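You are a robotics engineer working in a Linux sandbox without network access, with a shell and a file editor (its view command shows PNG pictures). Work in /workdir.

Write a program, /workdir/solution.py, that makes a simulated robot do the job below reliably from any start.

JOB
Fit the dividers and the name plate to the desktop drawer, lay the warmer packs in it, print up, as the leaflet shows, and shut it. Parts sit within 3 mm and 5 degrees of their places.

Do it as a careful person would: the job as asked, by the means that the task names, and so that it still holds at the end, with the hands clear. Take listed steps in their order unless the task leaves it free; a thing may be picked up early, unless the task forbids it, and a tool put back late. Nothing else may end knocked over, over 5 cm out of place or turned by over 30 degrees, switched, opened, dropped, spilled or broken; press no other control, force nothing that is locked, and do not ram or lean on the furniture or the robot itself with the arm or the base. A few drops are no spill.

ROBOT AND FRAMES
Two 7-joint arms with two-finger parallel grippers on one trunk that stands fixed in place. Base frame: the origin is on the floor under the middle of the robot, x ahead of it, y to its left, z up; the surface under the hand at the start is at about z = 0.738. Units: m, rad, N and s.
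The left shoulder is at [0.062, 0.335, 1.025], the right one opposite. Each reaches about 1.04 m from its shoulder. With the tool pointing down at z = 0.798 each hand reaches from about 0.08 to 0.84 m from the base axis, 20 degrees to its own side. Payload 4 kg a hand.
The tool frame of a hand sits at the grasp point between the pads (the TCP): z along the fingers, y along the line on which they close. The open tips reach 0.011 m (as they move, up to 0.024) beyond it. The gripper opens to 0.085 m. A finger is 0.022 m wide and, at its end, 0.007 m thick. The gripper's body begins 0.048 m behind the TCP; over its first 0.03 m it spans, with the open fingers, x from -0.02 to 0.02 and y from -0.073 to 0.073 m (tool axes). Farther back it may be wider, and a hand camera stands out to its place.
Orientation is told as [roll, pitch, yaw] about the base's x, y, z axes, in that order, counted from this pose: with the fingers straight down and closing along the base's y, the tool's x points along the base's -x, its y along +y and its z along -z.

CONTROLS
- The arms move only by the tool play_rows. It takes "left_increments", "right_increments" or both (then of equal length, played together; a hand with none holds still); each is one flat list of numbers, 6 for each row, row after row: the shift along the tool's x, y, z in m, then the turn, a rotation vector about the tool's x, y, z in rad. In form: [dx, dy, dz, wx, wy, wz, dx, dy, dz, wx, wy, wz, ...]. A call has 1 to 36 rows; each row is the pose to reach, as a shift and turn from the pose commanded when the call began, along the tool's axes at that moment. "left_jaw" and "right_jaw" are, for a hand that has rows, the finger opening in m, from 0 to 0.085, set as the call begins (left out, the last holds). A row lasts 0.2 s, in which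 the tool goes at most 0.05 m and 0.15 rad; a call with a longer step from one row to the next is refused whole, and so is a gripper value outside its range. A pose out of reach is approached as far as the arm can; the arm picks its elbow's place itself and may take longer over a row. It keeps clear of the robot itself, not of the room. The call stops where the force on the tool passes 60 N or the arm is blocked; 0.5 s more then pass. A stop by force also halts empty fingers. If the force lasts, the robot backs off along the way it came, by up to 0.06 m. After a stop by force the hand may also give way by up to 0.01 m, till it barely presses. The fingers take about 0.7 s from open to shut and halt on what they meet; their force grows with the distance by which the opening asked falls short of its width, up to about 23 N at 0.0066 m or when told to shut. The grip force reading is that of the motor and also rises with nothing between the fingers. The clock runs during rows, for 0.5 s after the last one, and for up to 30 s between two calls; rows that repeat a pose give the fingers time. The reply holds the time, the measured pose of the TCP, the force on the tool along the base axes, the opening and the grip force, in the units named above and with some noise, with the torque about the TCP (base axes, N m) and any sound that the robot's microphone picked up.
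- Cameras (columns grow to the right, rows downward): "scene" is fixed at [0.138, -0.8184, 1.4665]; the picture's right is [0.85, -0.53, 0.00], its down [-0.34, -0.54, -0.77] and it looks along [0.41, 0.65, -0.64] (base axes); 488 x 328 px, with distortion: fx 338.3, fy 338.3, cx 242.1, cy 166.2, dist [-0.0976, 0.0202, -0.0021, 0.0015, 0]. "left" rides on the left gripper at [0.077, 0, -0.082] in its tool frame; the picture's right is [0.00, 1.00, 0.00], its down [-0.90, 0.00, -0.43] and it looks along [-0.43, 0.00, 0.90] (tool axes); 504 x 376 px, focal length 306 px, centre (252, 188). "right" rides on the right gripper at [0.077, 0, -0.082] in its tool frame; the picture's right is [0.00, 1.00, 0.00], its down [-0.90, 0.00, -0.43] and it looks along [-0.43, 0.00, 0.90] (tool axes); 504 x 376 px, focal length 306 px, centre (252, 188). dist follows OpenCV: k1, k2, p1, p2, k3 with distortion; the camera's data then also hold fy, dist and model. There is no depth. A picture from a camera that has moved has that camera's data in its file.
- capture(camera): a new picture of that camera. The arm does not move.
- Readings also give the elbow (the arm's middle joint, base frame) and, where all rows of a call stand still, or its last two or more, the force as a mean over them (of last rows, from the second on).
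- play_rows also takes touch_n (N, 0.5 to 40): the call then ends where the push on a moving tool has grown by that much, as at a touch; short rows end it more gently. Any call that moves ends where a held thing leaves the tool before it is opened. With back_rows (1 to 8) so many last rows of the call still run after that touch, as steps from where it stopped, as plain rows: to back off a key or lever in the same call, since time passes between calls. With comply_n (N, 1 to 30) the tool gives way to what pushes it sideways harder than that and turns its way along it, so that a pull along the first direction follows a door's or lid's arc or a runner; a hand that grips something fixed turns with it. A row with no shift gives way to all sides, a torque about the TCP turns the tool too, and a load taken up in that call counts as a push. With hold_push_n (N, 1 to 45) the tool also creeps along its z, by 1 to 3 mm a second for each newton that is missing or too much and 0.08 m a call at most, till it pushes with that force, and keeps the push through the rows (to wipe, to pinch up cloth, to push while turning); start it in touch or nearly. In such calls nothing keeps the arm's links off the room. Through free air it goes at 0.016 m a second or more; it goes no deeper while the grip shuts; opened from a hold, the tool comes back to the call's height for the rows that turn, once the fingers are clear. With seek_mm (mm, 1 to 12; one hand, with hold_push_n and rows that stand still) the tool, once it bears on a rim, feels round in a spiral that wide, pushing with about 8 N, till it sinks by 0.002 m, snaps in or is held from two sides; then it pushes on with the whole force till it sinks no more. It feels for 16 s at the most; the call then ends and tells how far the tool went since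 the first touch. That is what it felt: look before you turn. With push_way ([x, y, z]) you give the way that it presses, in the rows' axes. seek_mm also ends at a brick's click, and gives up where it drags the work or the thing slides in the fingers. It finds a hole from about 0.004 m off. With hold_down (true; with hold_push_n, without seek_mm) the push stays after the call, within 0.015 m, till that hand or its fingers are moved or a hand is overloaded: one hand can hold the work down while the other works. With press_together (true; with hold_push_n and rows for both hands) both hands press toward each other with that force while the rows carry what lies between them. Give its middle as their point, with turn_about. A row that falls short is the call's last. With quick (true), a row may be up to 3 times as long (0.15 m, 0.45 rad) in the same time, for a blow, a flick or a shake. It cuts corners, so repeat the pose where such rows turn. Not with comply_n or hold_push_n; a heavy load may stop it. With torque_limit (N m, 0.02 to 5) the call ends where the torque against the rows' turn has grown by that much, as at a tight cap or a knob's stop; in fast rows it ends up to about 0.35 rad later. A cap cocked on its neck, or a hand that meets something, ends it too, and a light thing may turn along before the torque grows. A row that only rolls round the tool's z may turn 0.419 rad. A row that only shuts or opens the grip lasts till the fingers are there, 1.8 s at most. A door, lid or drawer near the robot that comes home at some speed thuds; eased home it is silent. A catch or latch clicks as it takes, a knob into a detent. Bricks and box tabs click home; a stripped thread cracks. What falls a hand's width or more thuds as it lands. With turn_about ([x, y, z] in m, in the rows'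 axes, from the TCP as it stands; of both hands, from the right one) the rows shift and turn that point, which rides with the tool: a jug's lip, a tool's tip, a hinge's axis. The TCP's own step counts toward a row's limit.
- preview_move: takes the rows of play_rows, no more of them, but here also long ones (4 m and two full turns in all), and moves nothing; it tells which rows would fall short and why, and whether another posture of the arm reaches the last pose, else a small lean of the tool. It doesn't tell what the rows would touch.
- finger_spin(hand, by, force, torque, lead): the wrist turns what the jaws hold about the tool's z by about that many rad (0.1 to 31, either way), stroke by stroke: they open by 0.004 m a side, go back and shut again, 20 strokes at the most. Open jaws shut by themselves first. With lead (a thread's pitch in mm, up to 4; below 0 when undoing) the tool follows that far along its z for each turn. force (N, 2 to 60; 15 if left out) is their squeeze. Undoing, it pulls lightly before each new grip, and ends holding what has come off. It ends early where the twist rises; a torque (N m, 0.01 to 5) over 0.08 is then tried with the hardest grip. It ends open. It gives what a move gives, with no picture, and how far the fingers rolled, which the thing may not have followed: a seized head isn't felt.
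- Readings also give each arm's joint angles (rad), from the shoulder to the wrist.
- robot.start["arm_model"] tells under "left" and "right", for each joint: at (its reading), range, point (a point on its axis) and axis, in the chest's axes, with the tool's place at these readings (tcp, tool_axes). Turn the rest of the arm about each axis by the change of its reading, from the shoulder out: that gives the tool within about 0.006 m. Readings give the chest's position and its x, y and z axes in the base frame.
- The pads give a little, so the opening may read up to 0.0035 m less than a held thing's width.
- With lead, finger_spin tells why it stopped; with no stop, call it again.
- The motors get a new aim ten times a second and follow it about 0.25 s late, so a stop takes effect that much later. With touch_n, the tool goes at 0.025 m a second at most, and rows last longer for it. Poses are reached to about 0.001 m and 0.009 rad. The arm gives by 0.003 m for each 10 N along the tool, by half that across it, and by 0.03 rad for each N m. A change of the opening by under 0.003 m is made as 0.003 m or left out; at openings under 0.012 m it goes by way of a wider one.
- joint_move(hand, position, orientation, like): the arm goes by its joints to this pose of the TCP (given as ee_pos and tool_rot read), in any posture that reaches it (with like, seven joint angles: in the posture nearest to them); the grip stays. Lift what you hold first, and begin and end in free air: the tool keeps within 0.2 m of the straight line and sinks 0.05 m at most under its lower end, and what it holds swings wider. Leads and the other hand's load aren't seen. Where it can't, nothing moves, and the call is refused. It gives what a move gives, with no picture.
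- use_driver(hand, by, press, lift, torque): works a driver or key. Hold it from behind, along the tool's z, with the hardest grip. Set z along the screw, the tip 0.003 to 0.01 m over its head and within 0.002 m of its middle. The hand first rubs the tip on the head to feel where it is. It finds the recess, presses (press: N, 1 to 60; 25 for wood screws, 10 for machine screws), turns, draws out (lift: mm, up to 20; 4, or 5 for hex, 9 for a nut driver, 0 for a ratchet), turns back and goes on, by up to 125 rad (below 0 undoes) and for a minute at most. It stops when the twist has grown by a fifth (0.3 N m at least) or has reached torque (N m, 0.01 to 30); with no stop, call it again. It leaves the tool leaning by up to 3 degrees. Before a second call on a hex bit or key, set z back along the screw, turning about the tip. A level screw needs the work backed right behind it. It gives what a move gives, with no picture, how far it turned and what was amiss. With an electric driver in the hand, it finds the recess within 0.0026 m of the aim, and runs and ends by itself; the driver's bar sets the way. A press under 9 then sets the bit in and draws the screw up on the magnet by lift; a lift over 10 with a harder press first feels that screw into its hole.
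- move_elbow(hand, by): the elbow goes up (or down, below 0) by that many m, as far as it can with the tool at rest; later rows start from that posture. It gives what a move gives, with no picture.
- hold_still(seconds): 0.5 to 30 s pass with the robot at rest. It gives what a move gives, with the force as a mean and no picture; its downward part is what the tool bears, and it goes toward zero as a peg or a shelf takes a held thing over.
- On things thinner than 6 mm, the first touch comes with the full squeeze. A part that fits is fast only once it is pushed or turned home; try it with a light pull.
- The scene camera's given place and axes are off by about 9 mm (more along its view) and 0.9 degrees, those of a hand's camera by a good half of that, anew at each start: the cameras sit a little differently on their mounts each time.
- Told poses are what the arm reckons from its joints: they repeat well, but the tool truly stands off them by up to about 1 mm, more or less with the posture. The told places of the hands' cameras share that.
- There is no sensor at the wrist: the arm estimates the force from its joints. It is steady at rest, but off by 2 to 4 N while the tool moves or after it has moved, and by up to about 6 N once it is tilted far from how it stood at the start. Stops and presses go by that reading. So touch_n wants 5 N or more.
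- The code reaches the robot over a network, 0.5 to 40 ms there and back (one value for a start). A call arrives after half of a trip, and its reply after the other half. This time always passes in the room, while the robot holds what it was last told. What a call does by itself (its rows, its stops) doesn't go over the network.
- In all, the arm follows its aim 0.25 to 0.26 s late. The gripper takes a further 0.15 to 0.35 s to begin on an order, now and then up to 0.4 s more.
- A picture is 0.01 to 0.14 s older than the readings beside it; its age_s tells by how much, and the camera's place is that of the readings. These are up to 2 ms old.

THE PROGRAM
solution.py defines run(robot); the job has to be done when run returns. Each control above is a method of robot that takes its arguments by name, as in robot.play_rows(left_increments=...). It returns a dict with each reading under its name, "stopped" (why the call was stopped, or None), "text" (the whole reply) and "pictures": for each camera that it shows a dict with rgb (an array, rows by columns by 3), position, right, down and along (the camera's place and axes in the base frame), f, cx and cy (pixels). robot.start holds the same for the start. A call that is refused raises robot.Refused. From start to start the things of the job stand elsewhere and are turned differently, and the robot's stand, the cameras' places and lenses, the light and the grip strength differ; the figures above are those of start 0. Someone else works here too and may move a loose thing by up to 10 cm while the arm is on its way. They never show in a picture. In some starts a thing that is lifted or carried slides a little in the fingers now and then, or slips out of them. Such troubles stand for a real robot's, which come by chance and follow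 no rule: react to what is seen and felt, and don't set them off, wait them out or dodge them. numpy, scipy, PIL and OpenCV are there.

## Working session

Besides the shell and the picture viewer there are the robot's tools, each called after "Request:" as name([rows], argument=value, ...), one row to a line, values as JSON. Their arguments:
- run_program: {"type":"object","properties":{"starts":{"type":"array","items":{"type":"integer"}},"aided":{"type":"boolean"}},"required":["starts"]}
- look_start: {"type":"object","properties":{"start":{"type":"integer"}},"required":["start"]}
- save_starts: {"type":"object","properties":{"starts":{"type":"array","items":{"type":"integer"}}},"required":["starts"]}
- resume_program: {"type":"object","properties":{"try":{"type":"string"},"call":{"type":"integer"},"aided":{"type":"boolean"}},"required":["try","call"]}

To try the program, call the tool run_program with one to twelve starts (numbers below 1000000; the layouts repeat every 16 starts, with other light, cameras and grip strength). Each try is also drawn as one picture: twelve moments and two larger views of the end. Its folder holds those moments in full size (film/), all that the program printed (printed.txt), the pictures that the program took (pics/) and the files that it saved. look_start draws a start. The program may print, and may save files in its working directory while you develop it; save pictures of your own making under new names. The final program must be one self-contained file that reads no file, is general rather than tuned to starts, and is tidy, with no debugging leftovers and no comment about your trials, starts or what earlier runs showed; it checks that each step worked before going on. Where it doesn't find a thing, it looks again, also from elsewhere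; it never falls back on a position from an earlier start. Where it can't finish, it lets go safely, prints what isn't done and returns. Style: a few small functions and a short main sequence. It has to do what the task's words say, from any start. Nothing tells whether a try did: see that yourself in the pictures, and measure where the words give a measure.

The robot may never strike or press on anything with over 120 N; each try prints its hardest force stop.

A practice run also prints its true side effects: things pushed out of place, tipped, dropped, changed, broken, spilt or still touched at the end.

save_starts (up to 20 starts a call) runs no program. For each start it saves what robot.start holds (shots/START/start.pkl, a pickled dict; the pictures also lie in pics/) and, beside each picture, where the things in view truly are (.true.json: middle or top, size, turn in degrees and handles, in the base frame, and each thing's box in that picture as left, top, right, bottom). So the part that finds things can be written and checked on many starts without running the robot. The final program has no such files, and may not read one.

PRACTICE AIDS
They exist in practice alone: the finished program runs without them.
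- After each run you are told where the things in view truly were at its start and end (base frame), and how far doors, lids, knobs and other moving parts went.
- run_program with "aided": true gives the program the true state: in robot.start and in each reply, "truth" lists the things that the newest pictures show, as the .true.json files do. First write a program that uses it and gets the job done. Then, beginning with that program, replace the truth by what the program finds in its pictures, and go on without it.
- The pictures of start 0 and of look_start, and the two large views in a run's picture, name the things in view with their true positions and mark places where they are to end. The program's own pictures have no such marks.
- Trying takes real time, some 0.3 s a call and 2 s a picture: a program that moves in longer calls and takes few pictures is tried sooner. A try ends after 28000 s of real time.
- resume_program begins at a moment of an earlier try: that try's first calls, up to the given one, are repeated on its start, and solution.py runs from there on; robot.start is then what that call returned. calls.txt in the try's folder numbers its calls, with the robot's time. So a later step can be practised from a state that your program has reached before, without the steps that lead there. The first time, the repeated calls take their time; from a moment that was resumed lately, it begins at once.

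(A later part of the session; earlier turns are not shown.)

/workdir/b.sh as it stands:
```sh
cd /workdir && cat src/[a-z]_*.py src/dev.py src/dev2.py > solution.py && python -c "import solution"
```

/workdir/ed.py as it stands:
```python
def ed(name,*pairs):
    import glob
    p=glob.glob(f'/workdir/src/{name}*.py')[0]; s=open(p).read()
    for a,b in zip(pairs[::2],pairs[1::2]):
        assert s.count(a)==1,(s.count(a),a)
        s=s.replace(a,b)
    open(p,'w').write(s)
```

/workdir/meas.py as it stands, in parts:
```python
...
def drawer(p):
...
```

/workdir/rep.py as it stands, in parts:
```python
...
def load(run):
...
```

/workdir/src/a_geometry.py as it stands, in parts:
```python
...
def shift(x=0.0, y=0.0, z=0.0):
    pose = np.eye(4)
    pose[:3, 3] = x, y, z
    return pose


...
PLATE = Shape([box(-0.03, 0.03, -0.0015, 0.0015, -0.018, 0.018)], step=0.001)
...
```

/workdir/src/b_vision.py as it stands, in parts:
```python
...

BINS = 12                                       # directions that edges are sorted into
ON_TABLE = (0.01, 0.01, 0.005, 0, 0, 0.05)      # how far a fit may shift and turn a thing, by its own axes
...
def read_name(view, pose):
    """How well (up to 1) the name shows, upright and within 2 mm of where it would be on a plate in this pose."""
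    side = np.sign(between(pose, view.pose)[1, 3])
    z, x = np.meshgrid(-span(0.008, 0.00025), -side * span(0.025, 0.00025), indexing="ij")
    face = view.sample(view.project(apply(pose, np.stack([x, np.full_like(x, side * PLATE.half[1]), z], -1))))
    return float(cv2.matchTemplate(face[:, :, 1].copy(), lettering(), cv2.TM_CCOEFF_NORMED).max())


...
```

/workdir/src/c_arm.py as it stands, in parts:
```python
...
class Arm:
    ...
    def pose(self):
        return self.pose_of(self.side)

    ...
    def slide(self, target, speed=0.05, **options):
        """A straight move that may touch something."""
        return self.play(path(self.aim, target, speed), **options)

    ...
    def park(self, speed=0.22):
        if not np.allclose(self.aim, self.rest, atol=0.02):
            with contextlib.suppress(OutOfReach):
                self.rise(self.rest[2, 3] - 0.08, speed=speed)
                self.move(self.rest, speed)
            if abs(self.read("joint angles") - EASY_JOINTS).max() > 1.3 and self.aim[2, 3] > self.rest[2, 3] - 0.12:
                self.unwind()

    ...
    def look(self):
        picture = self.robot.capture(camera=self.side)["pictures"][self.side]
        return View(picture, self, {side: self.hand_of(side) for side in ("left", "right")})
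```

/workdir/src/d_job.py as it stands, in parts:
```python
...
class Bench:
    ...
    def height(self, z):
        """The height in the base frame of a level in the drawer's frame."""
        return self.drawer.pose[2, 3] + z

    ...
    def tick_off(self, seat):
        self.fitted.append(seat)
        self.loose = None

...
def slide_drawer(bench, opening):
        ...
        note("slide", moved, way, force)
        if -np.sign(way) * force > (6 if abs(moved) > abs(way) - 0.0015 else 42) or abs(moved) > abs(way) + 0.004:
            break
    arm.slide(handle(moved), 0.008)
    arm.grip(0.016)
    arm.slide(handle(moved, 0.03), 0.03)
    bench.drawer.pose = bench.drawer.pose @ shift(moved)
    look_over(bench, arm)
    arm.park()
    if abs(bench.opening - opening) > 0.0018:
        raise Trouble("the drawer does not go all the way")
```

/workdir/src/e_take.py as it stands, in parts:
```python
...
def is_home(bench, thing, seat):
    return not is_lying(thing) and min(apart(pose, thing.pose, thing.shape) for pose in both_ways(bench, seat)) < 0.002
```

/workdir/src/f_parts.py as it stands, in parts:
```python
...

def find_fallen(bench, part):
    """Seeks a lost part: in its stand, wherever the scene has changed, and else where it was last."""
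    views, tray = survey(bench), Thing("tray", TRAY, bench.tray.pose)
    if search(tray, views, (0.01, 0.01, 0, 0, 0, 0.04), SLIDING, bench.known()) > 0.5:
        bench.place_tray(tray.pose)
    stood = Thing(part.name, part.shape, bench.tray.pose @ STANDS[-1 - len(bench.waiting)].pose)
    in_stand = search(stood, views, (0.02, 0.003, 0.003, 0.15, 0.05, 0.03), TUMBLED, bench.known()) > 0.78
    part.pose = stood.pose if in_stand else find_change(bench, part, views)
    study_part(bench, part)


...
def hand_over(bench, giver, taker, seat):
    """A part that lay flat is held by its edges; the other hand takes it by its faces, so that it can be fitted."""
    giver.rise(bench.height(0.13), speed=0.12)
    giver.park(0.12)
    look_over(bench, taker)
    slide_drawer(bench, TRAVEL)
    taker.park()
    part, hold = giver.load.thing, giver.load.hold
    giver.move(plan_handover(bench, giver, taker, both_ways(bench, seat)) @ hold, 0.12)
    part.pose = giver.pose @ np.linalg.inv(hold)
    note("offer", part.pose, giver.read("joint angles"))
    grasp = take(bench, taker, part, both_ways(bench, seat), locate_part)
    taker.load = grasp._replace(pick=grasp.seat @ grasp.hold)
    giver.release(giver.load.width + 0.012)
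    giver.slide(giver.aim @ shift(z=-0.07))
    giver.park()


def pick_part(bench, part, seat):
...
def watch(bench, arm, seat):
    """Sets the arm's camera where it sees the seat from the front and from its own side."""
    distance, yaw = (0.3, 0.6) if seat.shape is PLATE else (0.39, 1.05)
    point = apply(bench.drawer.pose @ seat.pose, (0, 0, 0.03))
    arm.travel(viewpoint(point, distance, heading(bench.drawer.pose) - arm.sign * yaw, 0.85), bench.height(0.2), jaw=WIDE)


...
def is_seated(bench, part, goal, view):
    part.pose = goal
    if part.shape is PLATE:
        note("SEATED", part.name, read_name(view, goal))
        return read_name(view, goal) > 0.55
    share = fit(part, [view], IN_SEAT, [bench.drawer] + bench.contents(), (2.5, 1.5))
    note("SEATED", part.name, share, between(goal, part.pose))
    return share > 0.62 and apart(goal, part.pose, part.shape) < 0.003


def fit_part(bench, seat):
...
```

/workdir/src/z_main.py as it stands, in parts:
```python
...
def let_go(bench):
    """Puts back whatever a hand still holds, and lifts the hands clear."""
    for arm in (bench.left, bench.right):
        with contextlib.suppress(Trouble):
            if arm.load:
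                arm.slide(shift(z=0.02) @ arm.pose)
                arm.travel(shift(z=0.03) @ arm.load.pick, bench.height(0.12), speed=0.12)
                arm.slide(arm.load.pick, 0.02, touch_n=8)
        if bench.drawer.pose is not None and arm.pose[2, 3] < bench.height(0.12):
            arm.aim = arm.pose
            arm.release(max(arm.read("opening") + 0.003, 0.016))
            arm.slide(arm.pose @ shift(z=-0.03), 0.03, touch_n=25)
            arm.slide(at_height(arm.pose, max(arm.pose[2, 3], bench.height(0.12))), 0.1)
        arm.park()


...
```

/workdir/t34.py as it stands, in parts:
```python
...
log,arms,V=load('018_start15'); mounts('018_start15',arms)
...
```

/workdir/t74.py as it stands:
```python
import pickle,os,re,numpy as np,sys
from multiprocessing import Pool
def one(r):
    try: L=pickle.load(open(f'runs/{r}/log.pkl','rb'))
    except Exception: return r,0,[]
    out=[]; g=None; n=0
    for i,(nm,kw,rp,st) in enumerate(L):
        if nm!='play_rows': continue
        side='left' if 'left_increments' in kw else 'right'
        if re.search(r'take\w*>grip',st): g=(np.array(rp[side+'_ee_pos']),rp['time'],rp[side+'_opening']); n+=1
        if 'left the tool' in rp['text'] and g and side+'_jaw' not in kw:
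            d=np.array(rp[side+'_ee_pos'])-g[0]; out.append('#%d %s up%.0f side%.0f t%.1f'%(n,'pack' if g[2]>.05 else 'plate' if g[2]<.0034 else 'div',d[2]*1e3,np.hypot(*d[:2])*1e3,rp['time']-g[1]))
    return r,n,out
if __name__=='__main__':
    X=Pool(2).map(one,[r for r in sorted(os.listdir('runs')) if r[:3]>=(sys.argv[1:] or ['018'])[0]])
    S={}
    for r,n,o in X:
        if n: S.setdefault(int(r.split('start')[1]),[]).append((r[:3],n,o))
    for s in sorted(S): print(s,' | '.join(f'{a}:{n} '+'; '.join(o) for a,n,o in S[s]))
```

```bash
cd /workdir && tail -32 runs/037_start53/notes.txt | cut -c1-200; sed -n 225,240p runs/037_start53/calls.txt | cut -c1-200; cat t73.py | head -30; cat ex9.py
```

```text
282 grip 0 (20) (1.4 2.9 2.5) [0.2 -0.4 0.1 -2.7 -3.1 -2.5]
282 RETRY fit_part the name plate is not in the fingers
291 measure drawer left (0.855 0.804) [0.1 0.0 -0.2 0.0 0.0 -0.5] [0.1 0.0 -0.2 0.0 0.0 -0.5]
291 opening 0.2
297 change 1.353
303 way up (0.775 0.75)
303 FALLEN name plate 0.6239 [-113.5 -119.5 34.4 78.4 -108.3 -1573.8]
303 RETRY fit_part the name plate is not to be seen
309 measure drawer left (0.884 0.834) [-0.2 0.0 -0.1 0.0 0.0 0.1] [-0.2 0.0 -0.1 0.0 0.0 0.1]
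309 opening 0.2
315 change 1.423
321 way up (0.561 0.6)
321 FALLEN name plate 0.6987 [-114.0 -125.4 12.7 37.0 -93.9 -1585.5]
321 RETRY fit_part the name plate is not to be seen
325 measure drawer left (0.877 0.825) [0.1 -0.1 0.2 0.0 0.0 0.3] [0.1 -0.1 0.2 0.0 0.0 0.3]
325 opening 0.2
331 change 1.509
337 way up (0.384 0.393)
337 FALLEN name plate 0.6324 [-111.3 -131.2 19.1 193.1 479.6 -1418.7]
337 RETRY fit_part the name plate is not to be seen
343 measure drawer left (0.889 0.839) [-0.1 -0.1 -0.0 0.0 0.0 -0.3] [-0.1 -0.1 -0.0 0.0 0.0 -0.3]
343 opening 0.2
350 change 0.9922
357 way up (0.837 0.846)
357 FALLEN name plate 0.6724 [-107.1 -133.0 23.7 178.2 493.1 -1491.0]
357 RETRY fit_part the name plate is not to be seen
361 measure drawer left (0.848 0.798) [-0.1 -0.0 -0.1 0.0 0.0 -0.1] [-0.1 -0.0 -0.1 0.0 0.0 -0.1]
361 opening 0.2
367 change 1.069
373 way up (0.663 0.688)
373 FALLEN name plate 0.75 [-106.8 -132.8 17.9 42.7 417.5 -1616.3]
373 RETRY fit_part the fingers cannot get at the name plate
225 405.1 s play_rows
226 406.6 s play_rows
227 408.1 s play_rows
228 409.7 s play_rows
229 412.0 s play_rows
230 415.5 s play_rows
231 419.6 s joint_move
232 423.4 s play_rows
233 427.3 s play_rows
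234 428.6 s play_rows
235 431.1 s play_rows
236 434.3 s play_rows
237 436.2 s play_rows
238 437.7 s play_rows
239 440.1 s play_rows
240 442.1 s play_rows
from t31 import *
import sys
ims=[]
for a in sys.argv[1:]:
    r,ks=a.split(':'); R=Run(r)
    for k in ks.split(','):
        k=min(R.V,key=lambda c:abs(c-int(k))); v=R.V[k]; ims.append(draw(v,[],1)); print(r,k,v.stack.split('>')[-6:-2],[(t['name'][:5],t['centre'],t['yaw'],t['tilt']) for t in v.truth or [] if t.get('tilt',0)>3])
while len(ims)%3: ims.append(ims[0]*0)
cv2.imwrite('my/d1.png',np.vstack([np.hstack(ims[i:i+3]) for i in range(0,len(ims),3)]))

# dev only: opens the fingers once per step while carrying, to exercise the recovery
_travel = Arm.travel; _dropped = set(); _SEED = 0; _ONLY = range(99); _LAST = 99; _RISE = 0.4; _TILT = 0; _FRAC = (0.2, 0.95)
def _travel2(arm, target, clear, **o):
    import sys
    if not (arm.load and sys._getframe(1).f_code.co_name in ('fit_part', 'carry_pack')) or _STEP[0] in _dropped or _STEP[0] not in _ONLY:
        return _travel(arm, target, clear, **o)
    _dropped.add(_STEP[0]); rng = np.random.default_rng(int(abs(target[0, 3]) * 1e3) + 1000 * _SEED + 77 * _STEP[0])
    tilt = rng.normal(0, _TILT), rng.normal(0, 0.6 * _TILT)
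    if rng.random() < _RISE:
        z = arm.aim[2, 3] + rng.uniform(0.2, 1) * (clear - arm.aim[2, 3]); arm.slide(at_height(arm.aim, z) @ turn(*np.multiply(tilt, 0.6))); note('DROP rise', z - arm.load.pick[2, 3])
        arm.release(arm.read("opening") + 0.006)
    else:
        arm.rise(clear); rows = path(arm.aim, at_height(target, clear), o['speed']); k = max(3, int(rng.uniform(*_FRAC) * len(rows)))
        rows = [r @ turn(*np.multiply(tilt, min(1, (i + 1) / 10))) for i, r in enumerate(rows)]
        arm.play(rows[:k - 2]); note('DROP travel', k / len(rows))
        with contextlib.suppress(Trouble): arm.play(rows[k - 2:k + 2], arm.read("opening") + 0.008)
        arm.forget_load()
    raise Trouble("dev drop")
Arm.travel = _travel2
_persist0 = persist
def persist(bench, step, *d):
    if _STEP[0] <= _LAST: return _persist0(bench, step, *d)
_SKIP = ()
_persist1 = persist
def persist(bench, step, *d):
    if _STEP[0] not in _SKIP: return _persist1(bench, step, *d)
```

```bash
cd /workdir && grep -n -E "^(2[0-8][0-9]) " runs/037_start53/notes.txt | cut -c1-170 | head -30; python - <<'E'
import pickle,numpy as np
L=pickle.load(open('runs/037_start53/log.pkl','rb'))
for i in range(226,242):
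    n,kw,r,st=L[i]
    if 'left_ee_pos' in r: print(i,n,[k for k in kw],st.split('>')[-4:],r['stopped'],'L',r['left_ee_pos'],r['left_elbow'],'R',r['right_ee_pos'],r['right_tool_rot'],r['right_elbow'])
print(L[233][2]['text'][:600])
E
```

```text
70:205 way up (2.6 2.36)
71:205 FALLEN name plate 0.9856 [134.0 293.6 -6.6 1163.6 -1271.2 -1168.1]
72:208 part 0.9448
73:208 located name plate [0.1 -0.1 -0.4 -0.0 -0.8 0.0] (-0.06 -0.02 -0) 0.074
74:210 part 0.8449
75:210 located name plate [0.0 0.2 0.0 -2.2 2.3 -0.0] (-0.06 -0.02 -0) 0.074
76:213 grip 0.0601 (17.5) (0.1 4.7 11) [1.9 -0.6 2.7 5.6 0.8 3.6]
77:219 measure drawer right (0.896 0.847) [0.4 0.1 -0.2 0.0 0.0 -1.0] [0.4 0.1 -0.2 0.0 0.0 -1.0]
78:219 opening 0.2
79:221 offer [440.1 100.1 955.2 409.3 -236.3 -1024.7] (0.108 1.02 -0.054 1.04 -0.623 1.99 -0.656)
80:223 part 0.9162
81:223 located name plate [-0.0 -6.4 -0.0 -24.2 0.1 -9.4] (0.23 -0.39 0) 0.017
82:225 part 0.9091
83:225 located name plate [-0.0 -0.4 0.2 -7.4 0.0 -3.5] (0.21 -0.37 0) 0.017
84:228 grip 0.0027 (21.3) (-0.1 -1 1) [-0.5 -0.2 0.2 0.2 3.5 2.8]
85:233 RETRY fit_part the left hand meets something
86:248 measure drawer left (0.713 0.822) [1.4 -0.0 0.2 0.0 0.0 0.9] [5.5 -0.0 0.1 0.0 0.0 1.0]
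87:248 opening 0.1944
88:253 slide -0.004038 -0.005551 2.243
89:254 slide -0.005131 -0.005551 2.049
90:255 slide -0.00543 -0.005551 3.864
91:256 slide -0.00543 -0.005551 6.8
92:262 measure drawer left (0.853 0.802) [-0.7 0.1 0.1 0.0 0.0 0.1] [-0.7 0.1 0.1 0.0 0.0 0.2]
93:262 opening 0.2
94:269 change 1.402
95:275 way up (0.758 0.757)
96:275 FALLEN name plate 0.721 [-111.0 -122.1 43.0 283.3 -347.9 -1555.2]
97:277 part 0.4759
98:277 located name plate [-0.0 2.9 -0.2 5.9 -0.2 -2.4] (-0.02 -0.4 -0) 0.017
99:279 part 0.7143
226 play_rows ['right_increments', 'touch_n'] ['hand_over', 'take', 'slide', 'play'] None L [0.4488, 0.1056, 0.9601] [0.417, 0.297, 1.244] R [0.4217, 0.0881, 0.9855] [0.42, 0.009, -1.056] [0.255, -0.26, 1.3908]
227 play_rows ['right_increments', 'right_jaw'] ['hand_over', 'take', 'grip', 'play'] None L [0.4487, 0.1055, 0.96] [0.417, 0.297, 1.244] R [0.4217, 0.0881, 0.9865] [0.42, 0.009, -1.056] [0.255, -0.26, 1.3908]
228 play_rows ['left_increments', 'left_jaw'] ['hand_over', 'release', 'grip', 'play'] None L [0.4487, 0.1055, 0.96] [0.417, 0.297, 1.244] R [0.4216, 0.088, 0.9864] [0.42, 0.009, -1.056] [0.255, -0.26, 1.3908]
229 play_rows ['left_increments'] ['pick_part', 'hand_over', 'slide', 'play'] None L [0.4977, 0.1336, 0.987] [0.4529, 0.4079, 1.1539] R [0.4217, 0.0881, 0.9864] [0.42, 0.009, -1.056] [0.255, -0.26, 1.3908]
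230 play_rows ['left_increments'] ['hand_over', 'park', 'move', 'play'] None L [0.4496, 0.44, 1.0255] [0.154, 0.535, 1.3802] R [0.4215, 0.0885, 0.9862] [0.42, 0.009, -1.056] [0.255, -0.26, 1.3908]
231 joint_move ['hand', 'position', 'orientation', 'like'] ['pick_part', 'hand_over', 'park', 'unwind'] None L [0.4498, 0.4403, 1.0246] [0.1611, 0.365, 1.4322] R [0.4216, 0.0884, 0.9862] [0.42, 0.009, -1.056] [0.255, -0.26, 1.3908]
232 play_rows ['left_increments', 'left_jaw'] ['_travel2', 'travel', 'move', 'play'] stopped in row 17 (right hand): the arm was blocked (hand on the other arm); the commanded pose is now the measured one L [0.3425, 0.1311, 0.9733] [0.06, 0.3391, 1.445] R [0.395, 0.0229, 0.9713] [0.328, -0.035, -0.995] [0.2439, -0.2991, 1.4021]
233 play_rows ['left_increments'] ['let_go', 'park', 'move', 'play'] None L [0.4495, 0.4373, 1.0357] [0.1751, 0.3129, 1.4288] R [0.3958, 0.0217, 0.9722] [0.329, -0.038, -0.998] [0.2429, -0.298, 1.402]
234 play_rows ['left_increments'] ['let_go', 'park', 'move', 'play'] None L [0.4497, 0.4399, 1.0248] [0.174, 0.3182, 1.4302] R [0.3958, 0.0217, 0.9723] [0.329, -0.04, -0.998] [0.2429, -0.298, 1.402]
235 play_rows ['right_increments'] ['let_go', 'let_go', 'slide', 'play'] None L [0.4498, 0.4398, 1.0248] [0.174, 0.3182, 1.4302] R [0.3747, -0.0457, 0.9844] [0.236, -0.075, -0.936] [0.21, -0.3401, 1.4179]
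236 play_rows ['right_increments'] ['_travel2', 'travel', 'move', 'play'] None L [0.4498, 0.4399, 1.0249] [0.174, 0.3182, 1.4302] R [0.399, -0.2409, 0.8829] [-0.067, -0.08, -1.452] [0.258, -0.3989, 1.39]
237 play_rows ['right_increments'] ['_travel2', 'travel', 'move', 'play'] None L [0.4498, 0.4399, 1.0249] [0.174, 0.3182, 1.4302] R [0.4148, -0.1651, 0.8764] [0.002, 0.003, -1.515] [0.2779, -0.37, 1.3823]
238 play_rows ['right_increments'] ['_travel2', 'travel', 'move', 'play'] None L [0.4498, 0.4399, 1.0249] [0.174, 0.3182, 1.4302] R [0.4152, -0.1653, 0.8503] [0.002, 0.003, -1.515] [0.295, -0.3638, 1.3719]
239 play_rows ['right_increments', 'touch_n'] ['let_go', 'let_go', 'slide', 'play'] stopped in row 10 (right hand): the force on the tool changed by as much as was asked; the commanded pose now lies on the row's line, as far along as the tool got L [0.4497, 0.4399, 1.0249] [0.174, 0.3182, 1.4302] R [0.4153, -0.1654, 0.83] [0.006, 0.002, -1.517] [0.307, -0.357, 1.365]
240 play_rows ['right_increments', 'right_jaw'] ['let_go', 'release', 'grip', 'play'] None L [0.4497, 0.4399, 1.0249] [0.174, 0.3182, 1.4302] R [0.416, -0.1655, 0.8327] [0.012, 0.0, -1.517] [0.304, -0.357, 1.3669]
241 play_rows ['right_increments', 'touch_n'] ['let_go', 'let_go', 'slide', 'play'] None L [0.4498, 0.4399, 1.0248] [0.174, 0.3182, 1.4302] R [0.4156, -0.1652, 0.8598] [0.009, 0.0, -1.517] [0.2868, -0.3639, 1.3781]
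time: 427.3
left_ee_pos: [0.4495, 0.4373, 1.0357]
left_tool_rot: [-0.044, -0.023, -3.133]
left_ft_force: [1.2, 1.8, 1.9]
left_torque: [-0.35, 0.09, 0.02]
left_opening: 0.0848
left_grasp_force: 0.1
left_joint angles: [0.206, 0.271, 0.581, 1.614, -0.101, 1.306, 0.377]
left_elbow: [0.1751, 0.3129, 1.4288]
right_ee_pos: [0.3958, 0.0217, 0.9722]
right_tool_rot: [0.329, -0.038, -0.998]
right_ft_force: [-0.2, -1.2, 1.2]
right_torque: [0.26, -0.09, 0.25]
right_opening: 0.0027
right_grasp_force: 21.1
right_joint angles: [0.215, 0.469, -0.967, 1.789, 0.747, 0.916, 0.653]
right_elbow: [0.2429, -0.298, 1.
```

```bash
cd /workdir && python t74.py 2>&1 | cut -c1-170 | tail -50
```

```text
0 020:7  | 027:6 #1 div up26 side0 t1.6
1 020:4  | 028:5 
2 020:4  | 033:11 
3 020:4  | 033:5 
4 018:13 #13 plate up93 side1 t2.7 | 027:5 #2 div up25 side0 t1.5
5 020:1  | 033:3 
6 020:6  | 028:5 
7 020:4 
8 020:4 
9 018:6 #6 pack up80 side395 t6.6 | 028:5 #1 div up60 side0 t3.1
10 018:7 
11 018:9 #9 pack up84 side0 t2.8 | 028:5 #2 div up80 side1 t3.3
12 018:13  | 033:11 
13 018:10  | 028:5 
14 018:4 #4 div up26 side0 t1.8 | 028:5 
15 018:13 
16 019:14 #12 pack up81 side1 t3.2
17 019:13 
18 019:6 #6 pack up25 side0 t1.7
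19 019:14 #3 div up25 side1 t1.4
20 019:15 #10 pack up80 side1 t2.8
21 019:13 
22 019:13 
23 019:13 #13 plate up101 side413 t7.3
24 019:15 #6 pack up25 side1 t1.6 | 031:2  | 032:2 
25 019:16 
26 019:13 
27 019:11 
32 021:14 
33 021:14 
34 021:15 #7 pack up76 side0 t2.6
35 021:14  | 022:13 
36 021:14 
37 021:14 
38 021:14 
39 021:2 #2 div up89 side1 t3.0
40 022:3 #3 div up90 side143 t5.0 | 024:1  | 025:3 #2 div up86 side1 t7.2 | 026:1  | 029:1  | 030:6 #3 div up86 side0 t7.3
42 022:13 
44 034:16  | 035:13 
45 034:17  | 035:14 #10 pack up24 side1 t1.3
46 034:13 
47 036:14 #3 div up25 side0 t1.5; #10 pack up25 side0 t1.4
48 036:27 #7 pack up26 side0 t1.4; #14 pack up25 side1 t1.6; #18 pack up25 side1 t1.5
49 036:16 
50 036:13 
51 037:5 
52 037:8 #6 pack up197 side443 t23.5
53 037:8 
54 037:10 #1 div up90 side194 t10.0; #5 div up90 side79 t9.1
```

```bash
cd /workdir && python - <<'E'
from ed import ed
ed('f_', '''    giver.slide(giver.aim @ shift(z=-0.07))
    giver.park()
''','''    giver.slide(giver.aim @ shift(z=-0.07))
    giver.park()
    taker.park(0.12)
''',
'''        find_fallen(bench, part)
        if is_home(bench, part, seat):
            return bench.tick_off(seat)
''','''        if part.shape is PLATE:
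            watch(bench, bench.left, seat)
            if read_name(bench.left.look(), bench.drawer.pose @ seat.pose) > LEGIBLE:
                return bench.tick_off(seat)
        find_fallen(bench, part)
        if is_home(bench, part, seat):
            return bench.tick_off(seat)
''',
"return read_name(view, goal) > 0.55","return read_name(view, goal) > LEGIBLE")
ed('b_', '''BINS = 12 ''','''LEGIBLE = 0.55                                  # how well the name shows at least on a plate that is in its place
BINS = 12 ''')
ed('z_', '''        if bench.drawer.pose is not None and arm.pose[2, 3] < bench.height(0.12):
''','''        if bench.drawer.pose is not None and arm.pose[2, 3] < bench.height(0.12):
''','''0.1)
        arm.park()
''','''0.1)
        with contextlib.suppress(Trouble):
            arm.park()
''')
E
sh b.sh
```

```text
(no output)
```

Request:
run_program(starts=[55,56,57,58,59,60,61,62,63,64,65,66])

```text
start 55: the program ran to its end; ended at 750 s after 443 calls; force stops 0; side effects: none; picture: runs/038_start55/film.png
truly, at the start (base frame, m): long divider middle [0.586, 0.401, 0.771], turned 11.0 degrees; short divider middle [0.501, 0.421, 0.771], turned 11.0 degrees; short divider middle [0.495, 0.455, 0.771], turned 11.0 degrees; short divider middle [0.488, 0.489, 0.771], turned 11.0 degrees; name plate middle [0.639, 0.502, 0.773], turned -79.0 degrees; foot warmer pack middle [0.504, -0.172, 0.765], turned -82.0 degrees; foot warmer pack middle [0.604, -0.251, 0.765], turned -83.0 degrees; foot warmer pack middle [0.696, -0.242, 0.765], turned 98.0 degrees; foot warmer pack middle [0.779, -0.146, 0.765], turned -81.0 degrees; hand warmer pack middle [0.513, -0.26, 0.765], turned -89.0 degrees; hand warmer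 pack middle [0.596, -0.164, 0.765], turned 93.0 degrees; hand warmer pack middle [0.688, -0.155, 0.765], turned -88.0 degrees; hand warmer pack middle [0.787, -0.234, 0.765], turned -87.0 degrees; desktop drawer middle [0.547, 0.117, 0.776], slid to 0.1836 (shut 0.0, open 0.2); warmer tray middle [0.646, -0.203, 0.754], turned -85.0 degrees
truly, at the end (base frame, m): long divider middle [0.765, 0.139, 0.782], turned -84.0 degrees; short divider middle [0.756, 0.228, 0.782], turned 6.0 degrees; short divider middle [0.765, 0.139, 0.782], turned 6.0 degrees; short divider middle [0.774, 0.049, 0.782], turned 6.0 degrees; name plate middle [0.662, 0.008, 0.793], turned 96.0 degrees; foot warmer pack middle [0.828, 0.01, 0.776], turned -84.0 degrees; foot warmer pack middle [0.819, 0.1, 0.776], turned -84.0 degrees; foot warmer pack middle [0.809, 0.189, 0.776], turned 96.0 degrees; hand warmer pack middle [0.732, -0.001, 0.776], turned -84.0 degrees; hand warmer pack middle [0.723, 0.089, 0.776], turned 96.0 degrees; hand warmer pack middle [0.713, 0.179, 0.776], turned -84.0 degrees; divider tray middle [0.575, 0.459, 0.758], turned -79.0 degrees; warmer tray middle [0.646, -0.203, 0.754], turned -85.0 degrees
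truly, parts that move: desktop drawer slides from 0 (shut) to 200 (open) mm: 183.6 at the start, -0 to 200 on the way, 0 at the end

start 56: the program ran to its end; ended at 757 s after 440 calls; force stops 0; side effects: none; picture: runs/038_start56/film.png
truly, at the start (base frame, m): long divider middle [0.576, 0.434, 0.757], turned 10.0 degrees; short divider middle [0.491, 0.454, 0.757], turned 10.0 degrees; short divider middle [0.485, 0.489, 0.757], turned 10.0 degrees; short divider middle [0.479, 0.523, 0.757], turned 10.0 degrees; name plate middle [0.629, 0.535, 0.759], turned -80.0 degrees; foot warmer pack middle [0.531, -0.139, 0.751], turned -76.0 degrees; foot warmer pack middle [0.637, -0.209, 0.751], turned -77.0 degrees; foot warmer pack middle [0.728, -0.192, 0.751], turned 104.0 degrees; foot warmer pack middle [0.802, -0.088, 0.751], turned -75.0 degrees; hand warmer pack middle [0.547, -0.226, 0.751], turned -83.0 degrees; hand warmer pack middle [0.621, -0.122, 0.751], turned 99.0 degrees; hand warmer pack middle [0.712, -0.105, 0.751], turned -82.0 degrees; hand warmer pack middle [0.818, -0.175, 0.751], turned -81.0 degrees; desktop drawer middle [0.548, 0.154, 0.762], slid to 0.176 (shut 0.0, open 0.2); divider tray middle [0.566, 0.493, 0.744], turned -80.0 degrees; desktop drawer unit middle [0.76, 0.198, 0.771], turned -78.0 degrees
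truly, at the end (base frame, m): long divider middle [0.755, 0.197, 0.768], turned -78.0 degrees; short divider middle [0.736, 0.285, 0.768], turned 12.0 degrees; short divider middle [0.754, 0.197, 0.768], turned 12.0 degrees; short divider middle [0.773, 0.109, 0.768], turned 12.0 degrees; name plate middle [0.665, 0.056, 0.779], turned 102.0 degrees; foot warmer pack middle [0.83, 0.074, 0.762], turned -78.0 degrees; foot warmer pack middle [0.811, 0.163, 0.762], turned -79.0 degrees; foot warmer pack middle [0.793, 0.251, 0.762], turned 101.0 degrees; hand warmer pack middle [0.735, 0.055, 0.762], turned -78.0 degrees; hand warmer pack middle [0.717, 0.144, 0.762], turned 102.0 degrees; divider tray middle [0.565, 0.493, 0.744], turned -80.0 degrees
truly, parts that move: desktop drawer slides from 0 (shut) to 200 (open) mm: 176 at the start, -0 to 200 on the way, 0 at the end

start 57: the program ran to its end; ended at 774 s after 449 calls; force stops 0; side effects: none; picture: runs/038_start57/film.png
truly, at the start (base frame, m): long divider middle [0.678, 0.258, 0.758], turned -8.0 degrees; short divider middle [0.603, 0.303, 0.758], turned -8.0 degrees; short divider middle [0.608, 0.338, 0.758], turned -8.0 degrees; short divider middle [0.612, 0.373, 0.758], turned -8.0 degrees; name plate middle [0.759, 0.338, 0.76], turned -98.0 degrees; foot warmer pack middle [0.414, -0.236, 0.752], turned -98.0 degrees; foot warmer pack middle [0.487, -0.34, 0.752], turned -99.0 degrees; foot warmer pack middle [0.577, -0.358, 0.752], turned 82.0 degrees; foot warmer pack middle [0.789, -0.298, 0.746], turned 167.0 degrees; hand warmer pack middle [0.397, -0.322, 0.752], turned -105.0 degrees; hand warmer pack middle [0.504, -0.254, 0.752], turned 77.0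 degrees; hand warmer pack middle [0.594, -0.272, 0.752], turned -104.0 degrees; hand warmer pack middle [0.794, -0.436, 0.746], turned 6.0 degrees; warmer tray middle [0.541, -0.306, 0.741], turned -101.0 degrees; desktop drawer middle [0.521, 0.02, 0.763], slid to 0.1922 (shut 0.0, open 0.2)
truly, at the end (base frame, m): long divider middle [0.745, -0.019, 0.769], turned -100.0 degrees; short divider middle [0.76, 0.07, 0.769], turned -10.0 degrees; short divider middle [0.745, -0.019, 0.769], turned -10.0 degrees; short divider middle [0.729, -0.108, 0.769], turned -10.0 degrees; name plate middle [0.61, -0.117, 0.78], turned 80.0 degrees; foot warmer pack middle [0.769, -0.16, 0.763], turned -100.0 degrees; foot warmer pack middle [0.785, -0.071, 0.763], turned -100.0 degrees; foot warmer pack middle [0.801, 0.017, 0.763], turned 80.0 degrees; hand warmer pack middle [0.69, -0.054, 0.763], turned -100.0 degrees; hand warmer pack middle [0.707, 0.034, 0.763], turned 80.0 degrees; hand warmer pack middle [0.674, -0.144, 0.763], turned 80.0 degrees; warmer tray middle [0.541, -0.306, 0.741], turned -101.0 degrees; divider tray middle [0.686, 0.318, 0.745], turned -98.0 degrees
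truly, parts that move: desktop drawer slides from 0 (shut) to 200 (open) mm: 192.2 at the start, -0 to 200 on the way, -0 at the end

start 58: the program ran to its end; ended at 773 s after 443 calls; force stops 0; side effects: none; picture: runs/038_start58/film.png
truly, at the start (base frame, m): long divider middle [0.601, 0.25, 0.767], turned -9.0 degrees; short divider middle [0.528, 0.297, 0.767], turned -9.0 degrees; short divider middle [0.533, 0.332, 0.767], turned -9.0 degrees; short divider middle [0.539, 0.366, 0.767], turned -9.0 degrees; name plate middle [0.684, 0.328, 0.769], turned -99.0 degrees; foot warmer pack middle [0.392, -0.274, 0.761], turned -93.0 degrees; foot warmer pack middle [0.474, -0.372, 0.761], turned -94.0 degrees; foot warmer pack middle [0.565, -0.382, 0.761], turned 87.0 degrees; foot warmer pack middle [0.666, -0.304, 0.761], turned -92.0 degrees; hand warmer pack middle [0.382, -0.362, 0.761], turned -100.0 degrees; hand warmer pack middle [0.483, -0.284, 0.761], turned 82.0 degrees; hand warmer pack middle [0.575, -0.294, 0.761], turned -99.0 degrees; hand warmer pack middle [0.669, -0.377, 0.761], turned 84.0 degrees; warmer tray middle [0.524, -0.333, 0.75], turned -96.0 degrees; desktop drawer middle [0.498, 0.0, 0.772], slid to 0.1818 (shut 0.0, open 0.2); divider tray middle [0.611, 0.309, 0.754], turned -99.0 degrees
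truly, at the end (base frame, m): long divider middle [0.713, -0.027, 0.778], turned -97.0 degrees; short divider middle [0.724, 0.062, 0.778], turned -7.0 degrees; short divider middle [0.713, -0.027, 0.778], turned -7.0 degrees; short divider middle [0.702, -0.116, 0.778], turned -7.0 degrees; name plate middle [0.583, -0.132, 0.789], turned 83.0 degrees; foot warmer pack middle [0.745, -0.168, 0.772], turned -97.0 degrees; foot warmer pack middle [0.756, -0.078, 0.772], turned -97.0 degrees; foot warmer pack middle [0.767, 0.011, 0.772], turned 83.0 degrees; hand warmer pack middle [0.65, -0.155, 0.772], turned -97.0 degrees; hand warmer pack middle [0.66, -0.066, 0.772], turned 83.0 degrees; hand warmer pack middle [0.672, 0.024, 0.772], turned -97.0 degrees; warmer tray middle [0.524, -0.333, 0.75], turned -96.0 degrees; divider tray middle [0.611, 0.309, 0.754], turned -99.0 degrees
truly, parts that move: desktop drawer slides from 0 (shut) to 200 (open) mm: 181.8 at the start, -0 to 200 on the way, 0 at the end

start 59: the program ran to its end; ended at 802 s after 460 calls; force stops 0; side effects: none; picture: runs/038_start59/film.png
truly, at the start (base frame, m): long divider middle [0.623, 0.322, 0.765], turned -14.0 degrees; short divider middle [0.555, 0.376, 0.765], turned -14.0 degrees; short divider middle [0.563, 0.41, 0.765], turned -14.0 degrees; short divider middle [0.572, 0.444, 0.765], turned -14.0 degrees; name plate middle [0.714, 0.392, 0.767], turned -104.0 degrees; foot warmer pack middle [0.389, -0.215, 0.759], turned -93.0 degrees; foot warmer pack middle [0.472, -0.312, 0.759], turned -94.0 degrees; foot warmer pack middle [0.564, -0.321, 0.759], turned 87.0 degrees; foot warmer pack middle [0.664, -0.243, 0.759], turned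 -92.0 degrees; hand warmer pack middle [0.381, -0.303, 0.759], turned -100.0 degrees; hand warmer pack middle [0.481, -0.225, 0.759], turned 82.0 degrees; hand warmer pack middle [0.573, -0.234, 0.759], turned -99.0 degrees; hand warmer pack middle [0.752, -0.356, 0.756], turned -139.0 degrees; warmer tray middle [0.522, -0.273, 0.748], turned -96.0 degrees; desktop drawer middle [0.504, 0.062, 0.77], slid to 0.181 (shut 0.0, open 0.2); desktop drawer unit middle [0.724, 0.031, 0.779], turned -98.0 degrees
truly, at the end (base frame, m): long divider middle [0.718, 0.032, 0.776], turned -98.0 degrees; short divider middle [0.731, 0.121, 0.776], turned -8.0 degrees; short divider middle [0.718, 0.032, 0.776], turned -8.0 degrees; short divider middle [0.705, -0.057, 0.776], turned -8.0 degrees; name plate middle [0.586, -0.07, 0.787], turned 82.0 degrees; foot warmer pack middle [0.747, -0.11, 0.77], turned -98.0 degrees; foot warmer pack middle [0.76, -0.02, 0.77], turned -98.0 degrees; foot warmer pack middle [0.773, 0.07, 0.77], turned 82.0 degrees; hand warmer pack middle [0.665, -0.007, 0.77], turned -98.0 degrees; hand warmer pack middle [0.676, 0.083, 0.77], turned 82.0 degrees; hand warmer pack middle [0.652, -0.096, 0.77], turned -98.0 degrees; warmer tray middle [0.522, -0.273, 0.748], turned -96.0 degrees; divider tray middle [0.638, 0.38, 0.752], turned -104.0 degrees
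truly, parts that move: desktop drawer slides from 0 (shut) to 200 (open) mm: 181 at the start, 0 to 200 on the way, 0 at the end

start 60: the program ran to its end; ended at 1187 s after 611 calls; force stops 0; side effects: none; picture: runs/038_start60/film.png
truly, at the start (base frame, m): long divider middle [0.592, 0.322, 0.769], turned 3.0 degrees; short divider middle [0.51, 0.354, 0.769], turned 3.0 degrees; short divider middle [0.509, 0.389, 0.769], turned 3.0 degrees; short divider middle [0.507, 0.424, 0.769], turned 3.0 degrees; name plate middle [0.658, 0.415, 0.771], turned -87.0 degrees; foot warmer pack middle [0.469, -0.246, 0.763], turned -87.0 degrees; foot warmer pack middle [0.562, -0.333, 0.763], turned -88.0 degrees; foot warmer pack middle [0.654, -0.333, 0.763], turned 93.0 degrees; foot warmer pack middle [0.745, -0.244, 0.763], turned -86.0 degrees; hand warmer pack middle [0.47, -0.334, 0.763], turned -94.0 degrees; hand warmer pack middle [0.561, -0.245, 0.763], turned 88.0 degrees; hand warmer pack middle [0.653, -0.245, 0.763], turned -93.0 degrees; hand warmer pack middle [0.746, -0.332, 0.763], turned -92.0 degrees; desktop drawer middle [0.532, 0.043, 0.775], slid to 0.1829 (shut 0.0, open 0.2); warmer tray middle [0.608, -0.289, 0.752], turned -90.0 degrees; divider tray middle [0.589, 0.382, 0.756], turned -87.0 degrees
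truly, at the end (base frame, m): long divider middle [0.551, 0.043, 0.78], turned -89.0 degrees; short divider middle [0.549, 0.133, 0.78], turned 1.0 degrees; short divider middle [0.551, 0.043, 0.78], turned 1.0 degrees; short divider middle [0.553, -0.047, 0.78], turned 1.0 degrees; name plate middle [0.517, -0.022, 0.786], turned 2.0 degrees; foot warmer pack middle [0.602, -0.091, 0.774], turned -89.0 degrees; foot warmer pack middle [0.6, -0.001, 0.774], turned -89.0 degrees; foot warmer pack middle [0.599, 0.09, 0.774], turned 91.0 degrees; foot warmer pack middle [0.597, 0.18, 0.774], turned -89.0 degrees; hand warmer pack middle [0.506, -0.093, 0.774], turned -89.0 degrees; hand warmer pack middle [0.503, -0.005, 0.774], turned 92.0 degrees; hand warmer pack middle [0.502, 0.088, 0.774], turned -89.0 degrees; hand warmer pack middle [0.499, 0.178, 0.774], turned -88.0 degrees; desktop drawer middle [0.515, 0.043, 0.775], slid to 0.2 (shut 0.0, open 0.2); warmer tray middle [0.608, -0.289, 0.752], turned -90.0 degrees; desktop drawer unit middle [0.756, 0.048, 0.783], turned -89.0 degrees
truly, parts that move: desktop drawer slides from 0 (shut) to 200 (open) mm: 182.9 at the start, 182.9 to 200 on the way, 200 at the end
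Stopped: the name plate is not in the fingers. Not done: fit the name plate, shut the drawer.

start 61: the program ran to its end; ended at 760 s after 441 calls; force stops 0; side effects: none; picture: runs/038_start61/film.png
truly, at the start (base frame, m): long divider middle [0.636, 0.312, 0.766], turned 8.0 degrees; short divider middle [0.552, 0.336, 0.766], turned 8.0 degrees; short divider middle [0.548, 0.37, 0.766], turned 8.0 degrees; short divider middle [0.543, 0.405, 0.766], turned 8.0 degrees; name plate middle [0.694, 0.41, 0.768], turned -82.0 degrees; foot warmer pack middle [0.454, -0.263, 0.76], turned -88.0 degrees; foot warmer pack middle [0.544, -0.352, 0.76], turned -89.0 degrees; foot warmer pack middle [0.636, -0.354, 0.76], turned 92.0 degrees; foot warmer pack middle [0.73, -0.268, 0.76], turned -87.0 degrees; hand warmer pack middle [0.452, -0.351, 0.76], turned -95.0 degrees; hand warmer pack middle [0.546, -0.264, 0.76], turned 87.0 degrees; hand warmer pack middle [0.638, -0.266, 0.76], turned -94.0 degrees; hand warmer pack middle [0.728, -0.356, 0.76], turned -93.0 degrees; warmer tray middle [0.591, -0.309, 0.749], turned -91.0 degrees; desktop drawer middle [0.517, 0.01, 0.772], slid to 0.1922 (shut 0.0, open 0.2); divider tray middle [0.628, 0.371, 0.753], turned -82.0 degrees
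truly, at the end (base frame, m): long divider middle [0.745, 0.006, 0.777], turned -91.0 degrees; short divider middle [0.745, 0.006, 0.777], turned -1.0 degrees; short divider middle [0.744, -0.084, 0.777], turned -1.0 degrees; name plate middle [0.627, -0.112, 0.788], turned -91.0 degrees; foot warmer pack middle [0.791, -0.129, 0.771], turned -91.0 degrees; foot warmer pack middle [0.793, -0.039, 0.771], turned -91.0 degrees; foot warmer pack middle [0.795, 0.051, 0.771], turned 89.0 degrees; hand warmer pack middle [0.695, -0.128, 0.771], turned -91.0 degrees; hand warmer pack middle [0.696, -0.038, 0.771], turned 89.0 degrees; divider tray middle [0.628, 0.371, 0.753], turned -82.0 degrees; warmer tray middle [0.591, -0.309, 0.749], turned -91.0 degrees
truly, parts that move: desktop drawer slides from 0 (shut) to 200 (open) mm: 192.2 at the start, -0 to 200 on the way, 0 at the end

start 62: the program ran to its end; ended at 783 s after 468 calls; force stops 0; side effects: none; picture: runs/038_start62/film.png
truly, at the start (base frame, m): long divider middle [0.565, 0.299, 0.755], turned -1.0 degrees; short divider middle [0.486, 0.337, 0.755], turned -1.0 degrees; short divider middle [0.487, 0.372, 0.755], turned -1.0 degrees; short divider middle [0.487, 0.407, 0.755], turned -1.0 degrees; name plate middle [0.637, 0.388, 0.757], turned -91.0 degrees; foot warmer pack middle [0.491, -0.3, 0.749], turned -81.0 degrees; foot warmer pack middle [0.592, -0.378, 0.749], turned -82.0 degrees; foot warmer pack middle [0.683, -0.368, 0.749], turned 99.0 degrees; foot warmer pack middle [0.766, -0.271, 0.749], turned -80.0 degrees; hand warmer pack middle [0.5, -0.387, 0.749], turned -88.0 degrees; hand warmer pack middle [0.583, -0.29, 0.749], turned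 94.0 degrees; hand warmer pack middle [0.674, -0.281, 0.749], turned -87.0 degrees; hand warmer pack middle [0.775, -0.359, 0.749], turned -86.0 degrees; warmer tray middle [0.633, -0.329, 0.738], turned -84.0 degrees; desktop drawer middle [0.503, 0.001, 0.76], slid to 0.1946 (shut 0.0, open 0.2); desktop drawer unit middle [0.736, 0.035, 0.769], turned -82.0 degrees
truly, at the end (base frame, m): name plate middle [0.632, -0.101, 0.777], turned 98.0 degrees; divider tray middle [0.566, 0.359, 0.742], turned -92.0 degrees; warmer tray middle [0.633, -0.329, 0.738], turned -84.0 degrees
truly, parts that move: desktop drawer slides from 0 (shut) to 200 (open) mm: 194.6 at the start, 0 to 200 on the way, 0 at the end

start 63: the program ran to its end; ended at 758 s after 443 calls; force stops 0; side effects: none; picture: runs/038_start63/film.png
truly, at the start (base frame, m): long divider middle [0.718, 0.28, 0.767], turned -15.0 degrees; short divider middle [0.65, 0.335, 0.767], turned -15.0 degrees; short divider middle [0.659, 0.369, 0.767], turned -15.0 degrees; short divider middle [0.669, 0.402, 0.767], turned -15.0 degrees; name plate middle [0.809, 0.348, 0.769], turned -105.0 degrees; foot warmer pack middle [0.436, -0.201, 0.761], turned -102.0 degrees; foot warmer pack middle [0.501, -0.31, 0.761], turned -103.0 degrees; foot warmer pack middle [0.59, -0.334, 0.761], turned 78.0 degrees; foot warmer pack middle [0.702, -0.274, 0.761], turned -101.0 degrees; hand warmer pack middle [0.412, -0.286, 0.761], turned -109.0 degrees; hand warmer pack middle [0.524, -0.225, 0.761], turned 73.0 degrees; hand warmer pack middle [0.613, -0.249, 0.761], turned -108.0 degrees; hand warmer pack middle [0.679, -0.359, 0.761], turned -107.0 degrees; warmer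 tray middle [0.557, -0.28, 0.75], turned -105.0 degrees; desktop drawer middle [0.56, 0.051, 0.773], slid to 0.1928 (shut 0.0, open 0.2)
truly, at the end (base frame, m): long divider middle [0.781, -0.003, 0.778], turned -104.0 degrees; short divider middle [0.781, -0.003, 0.778], turned -14.0 degrees; short divider middle [0.76, -0.09, 0.778], turned -14.0 degrees; name plate middle [0.64, -0.091, 0.789], turned 76.0 degrees; foot warmer pack middle [0.796, -0.146, 0.772], turned -103.0 degrees; foot warmer pack middle [0.818, -0.058, 0.772], turned -104.0 degrees; foot warmer pack middle [0.84, 0.029, 0.772], turned 76.0 degrees; hand warmer pack middle [0.703, -0.124, 0.772], turned -104.0 degrees; hand warmer pack middle [0.724, -0.036, 0.772], turned 76.0 degrees; warmer tray middle [0.557, -0.28, 0.75], turned -105.0 degrees; divider tray middle [0.734, 0.338, 0.754], turned -106.0 degrees
truly, parts that move: desktop drawer slides from 0 (shut) to 200 (open) mm: 192.8 at the start, -0 to 200 on the way, 0 at the end

start 64: the program ran to its end; ended at 767 s after 452 calls; force stops 0; side effects: none; picture: runs/038_start64/film.png
truly, at the start (base frame, m): long divider middle [0.632, 0.156, 0.766], turned -13.0 degrees; short divider middle [0.562, 0.209, 0.766], turned -13.0 degrees; short divider middle [0.57, 0.243, 0.766], turned -13.0 degrees; short divider middle [0.578, 0.277, 0.766], turned -13.0 degrees; name plate middle [0.72, 0.228, 0.768], turned -103.0 degrees; foot warmer pack middle [0.401, -0.357, 0.76], turned -101.0 degrees; foot warmer pack middle [0.469, -0.465, 0.76], turned -102.0 degrees; foot warmer pack middle [0.559, -0.486, 0.76], turned 79.0 degrees; foot warmer pack middle [0.669, -0.422, 0.76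], turned -100.0 degrees; hand warmer pack middle [0.38, -0.443, 0.76], turned -108.0 degrees; hand warmer pack middle [0.49, -0.379, 0.76], turned 74.0 degrees; hand warmer pack middle [0.579, -0.401, 0.76], turned -107.0 degrees; hand warmer pack middle [0.648, -0.508, 0.76], turned -106.0 degrees; desktop drawer middle [0.523, -0.105, 0.772], slid to 0.1837 (shut 0.0, open 0.2); warmer tray middle [0.524, -0.433, 0.749], turned -104.0 degrees; divider tray middle [0.645, 0.215, 0.753], turned -103.0 degrees
truly, at the end (base frame, m): name plate middle [0.6, -0.242, 0.788], turned 79.0 degrees; warmer tray middle [0.524, -0.433, 0.749], turned -104.0 degrees; divider tray middle [0.646, 0.216, 0.753], turned -103.0 degrees
truly, parts that move: desktop drawer slides from 0 (shut) to 200 (open) mm: 183.7 at the start, -0 to 200 on the way, 0 at the end

start 65: the program ran to its end; ended at 784 s after 463 calls; force stops 0; side effects: none; picture: runs/038_start65/film.png
truly, at the start (base frame, m): long divider middle [0.7, 0.279, 0.764], turned -6.0 degrees; short divider middle [0.624, 0.322, 0.764], turned -6.0 degrees; short divider middle [0.627, 0.356, 0.764], turned -6.0 degrees; short divider middle [0.631, 0.391, 0.764], turned -6.0 degrees; name plate middle [0.779, 0.362, 0.766], turned -96.0 degrees; foot warmer pack middle [0.442, -0.261, 0.758], turned -96.0 degrees; foot warmer pack middle [0.52, -0.362, 0.758], turned -97.0 degrees; foot warmer pack middle [0.611, -0.375, 0.758], turned 84.0 degrees; foot warmer pack middle [0.715, -0.302, 0.758], turned -95.0 degrees; hand warmer pack middle [0.429, -0.348, 0.758], turned -103.0 degrees; hand warmer pack middle [0.533, -0.275, 0.758], turned 79.0 degrees; hand warmer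 pack middle [0.624, -0.288, 0.758], turned -102.0 degrees; hand warmer pack middle [0.702, -0.389, 0.758], turned -101.0 degrees; warmer tray middle [0.572, -0.325, 0.747], turned -99.0 degrees; desktop drawer middle [0.556, 0.006, 0.77], slid to 0.1784 (shut 0.0, open 0.2); desktop drawer unit middle [0.773, -0.026, 0.778], turned -99.0 degrees
truly, at the end (base frame, m): long divider middle [0.767, -0.026, 0.775], turned -99.0 degrees; short divider middle [0.767, -0.026, 0.775], turned -9.0 degrees; short divider middle [0.754, -0.115, 0.775], turned -9.0 degrees; name plate middle [0.635, -0.127, 0.786], turned 81.0 degrees; foot warmer pack middle [0.796, -0.168, 0.769], turned -99.0 degrees; foot warmer pack middle [0.808, -0.077, 0.769], turned -98.0 degrees; foot warmer pack middle [0.822, 0.011, 0.769], turned 81.0 degrees; hand warmer pack middle [0.7, -0.152, 0.769], turned -99.0 degrees; hand warmer pack middle [0.714, -0.063, 0.769], turned 81.0 degrees; warmer tray middle [0.572, -0.325, 0.747], turned -99.0 degrees; divider tray middle [0.706, 0.339, 0.751], turned -96.0 degrees
truly, parts that move: desktop drawer slides from 0 (shut) to 200 (open) mm: 178.4 at the start, -0 to 200 on the way, 0 at the end

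start 66: the program ran to its end; ended at 1055 s after 552 calls; force stops 0; side effects: none; picture: runs/038_start66/film.png
truly, at the start (base frame, m): long divider middle [0.598, 0.297, 0.759], turned 17.0 degrees; short divider middle [0.511, 0.307, 0.759], turned 17.0 degrees; short divider middle [0.501, 0.341, 0.759], turned 17.0 degrees; short divider middle [0.49, 0.374, 0.759], turned 17.0 degrees; name plate middle [0.638, 0.404, 0.761], turned -73.0 degrees; foot warmer pack middle [0.49, -0.309, 0.753], turned -82.0 degrees; foot warmer pack middle [0.588, -0.39, 0.753], turned -83.0 degrees; foot warmer pack middle [0.68, -0.383, 0.753], turned 98.0 degrees; foot warmer pack middle [0.765, -0.288, 0.753], turned -81.0 degrees; hand warmer pack middle [0.497, -0.397, 0.753], turned -89.0 degrees; hand warmer pack middle [0.581, -0.302, 0.753], turned 93.0 degrees; hand warmer pack middle [0.673, -0.295, 0.753], turned -88.0 degrees; hand warmer pack middle [0.772, -0.375, 0.753], turned -87.0 degrees; desktop drawer middle [0.532, -0.008, 0.764], slid to 0.1762 (shut 0.0, open 0.2); warmer tray middle [0.631, -0.342, 0.742], turned -85.0 degrees; divider tray middle [0.58, 0.355, 0.746], turned -73.0 degrees
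truly, at the end (base frame, m): long divider middle [0.544, -0.007, 0.77], turned -84.0 degrees; short divider middle [0.535, 0.083, 0.77], turned 6.0 degrees; short divider middle [0.544, -0.007, 0.77], turned 6.0 degrees; short divider middle [0.554, -0.096, 0.77], turned 6.0 degrees; name plate middle [0.467, -0.049, 0.786], turned 149.0 degrees; foot warmer pack middle [0.606, -0.136, 0.764], turned -84.0 degrees; foot warmer pack middle [0.597, -0.046, 0.764], turned -84.0 degrees; foot warmer pack middle [0.587, 0.043, 0.764], turned 96.0 degrees; foot warmer pack middle [0.577, 0.133, 0.764], turned -84.0 degrees; hand warmer pack middle [0.51, -0.146, 0.764], turned -84.0 degrees; hand warmer pack middle [0.504, -0.056, 0.764], turned 96.0 degrees; hand warmer pack middle [0.491, 0.033, 0.764], turned -84.0 degrees; hand warmer pack middle [0.482, 0.123, 0.764], turned -84.0 degrees; desktop drawer middle [0.509, -0.011, 0.764], slid to 0.2 (shut 0.0, open 0.2); desktop drawer unit middle [0.748, 0.016, 0.773], turned -84.0 degrees; warmer tray middle [0.631, -0.342, 0.742], turned -85.0 degrees
truly, parts that move: desktop drawer slides from 0 (shut) to 200 (open) mm: 176.2 at the start, 176.2 to 200 on the way, 200 at the end
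Stopped: the fingers cannot get at the name plate. Not done: fit the name plate, shut the drawer.
```

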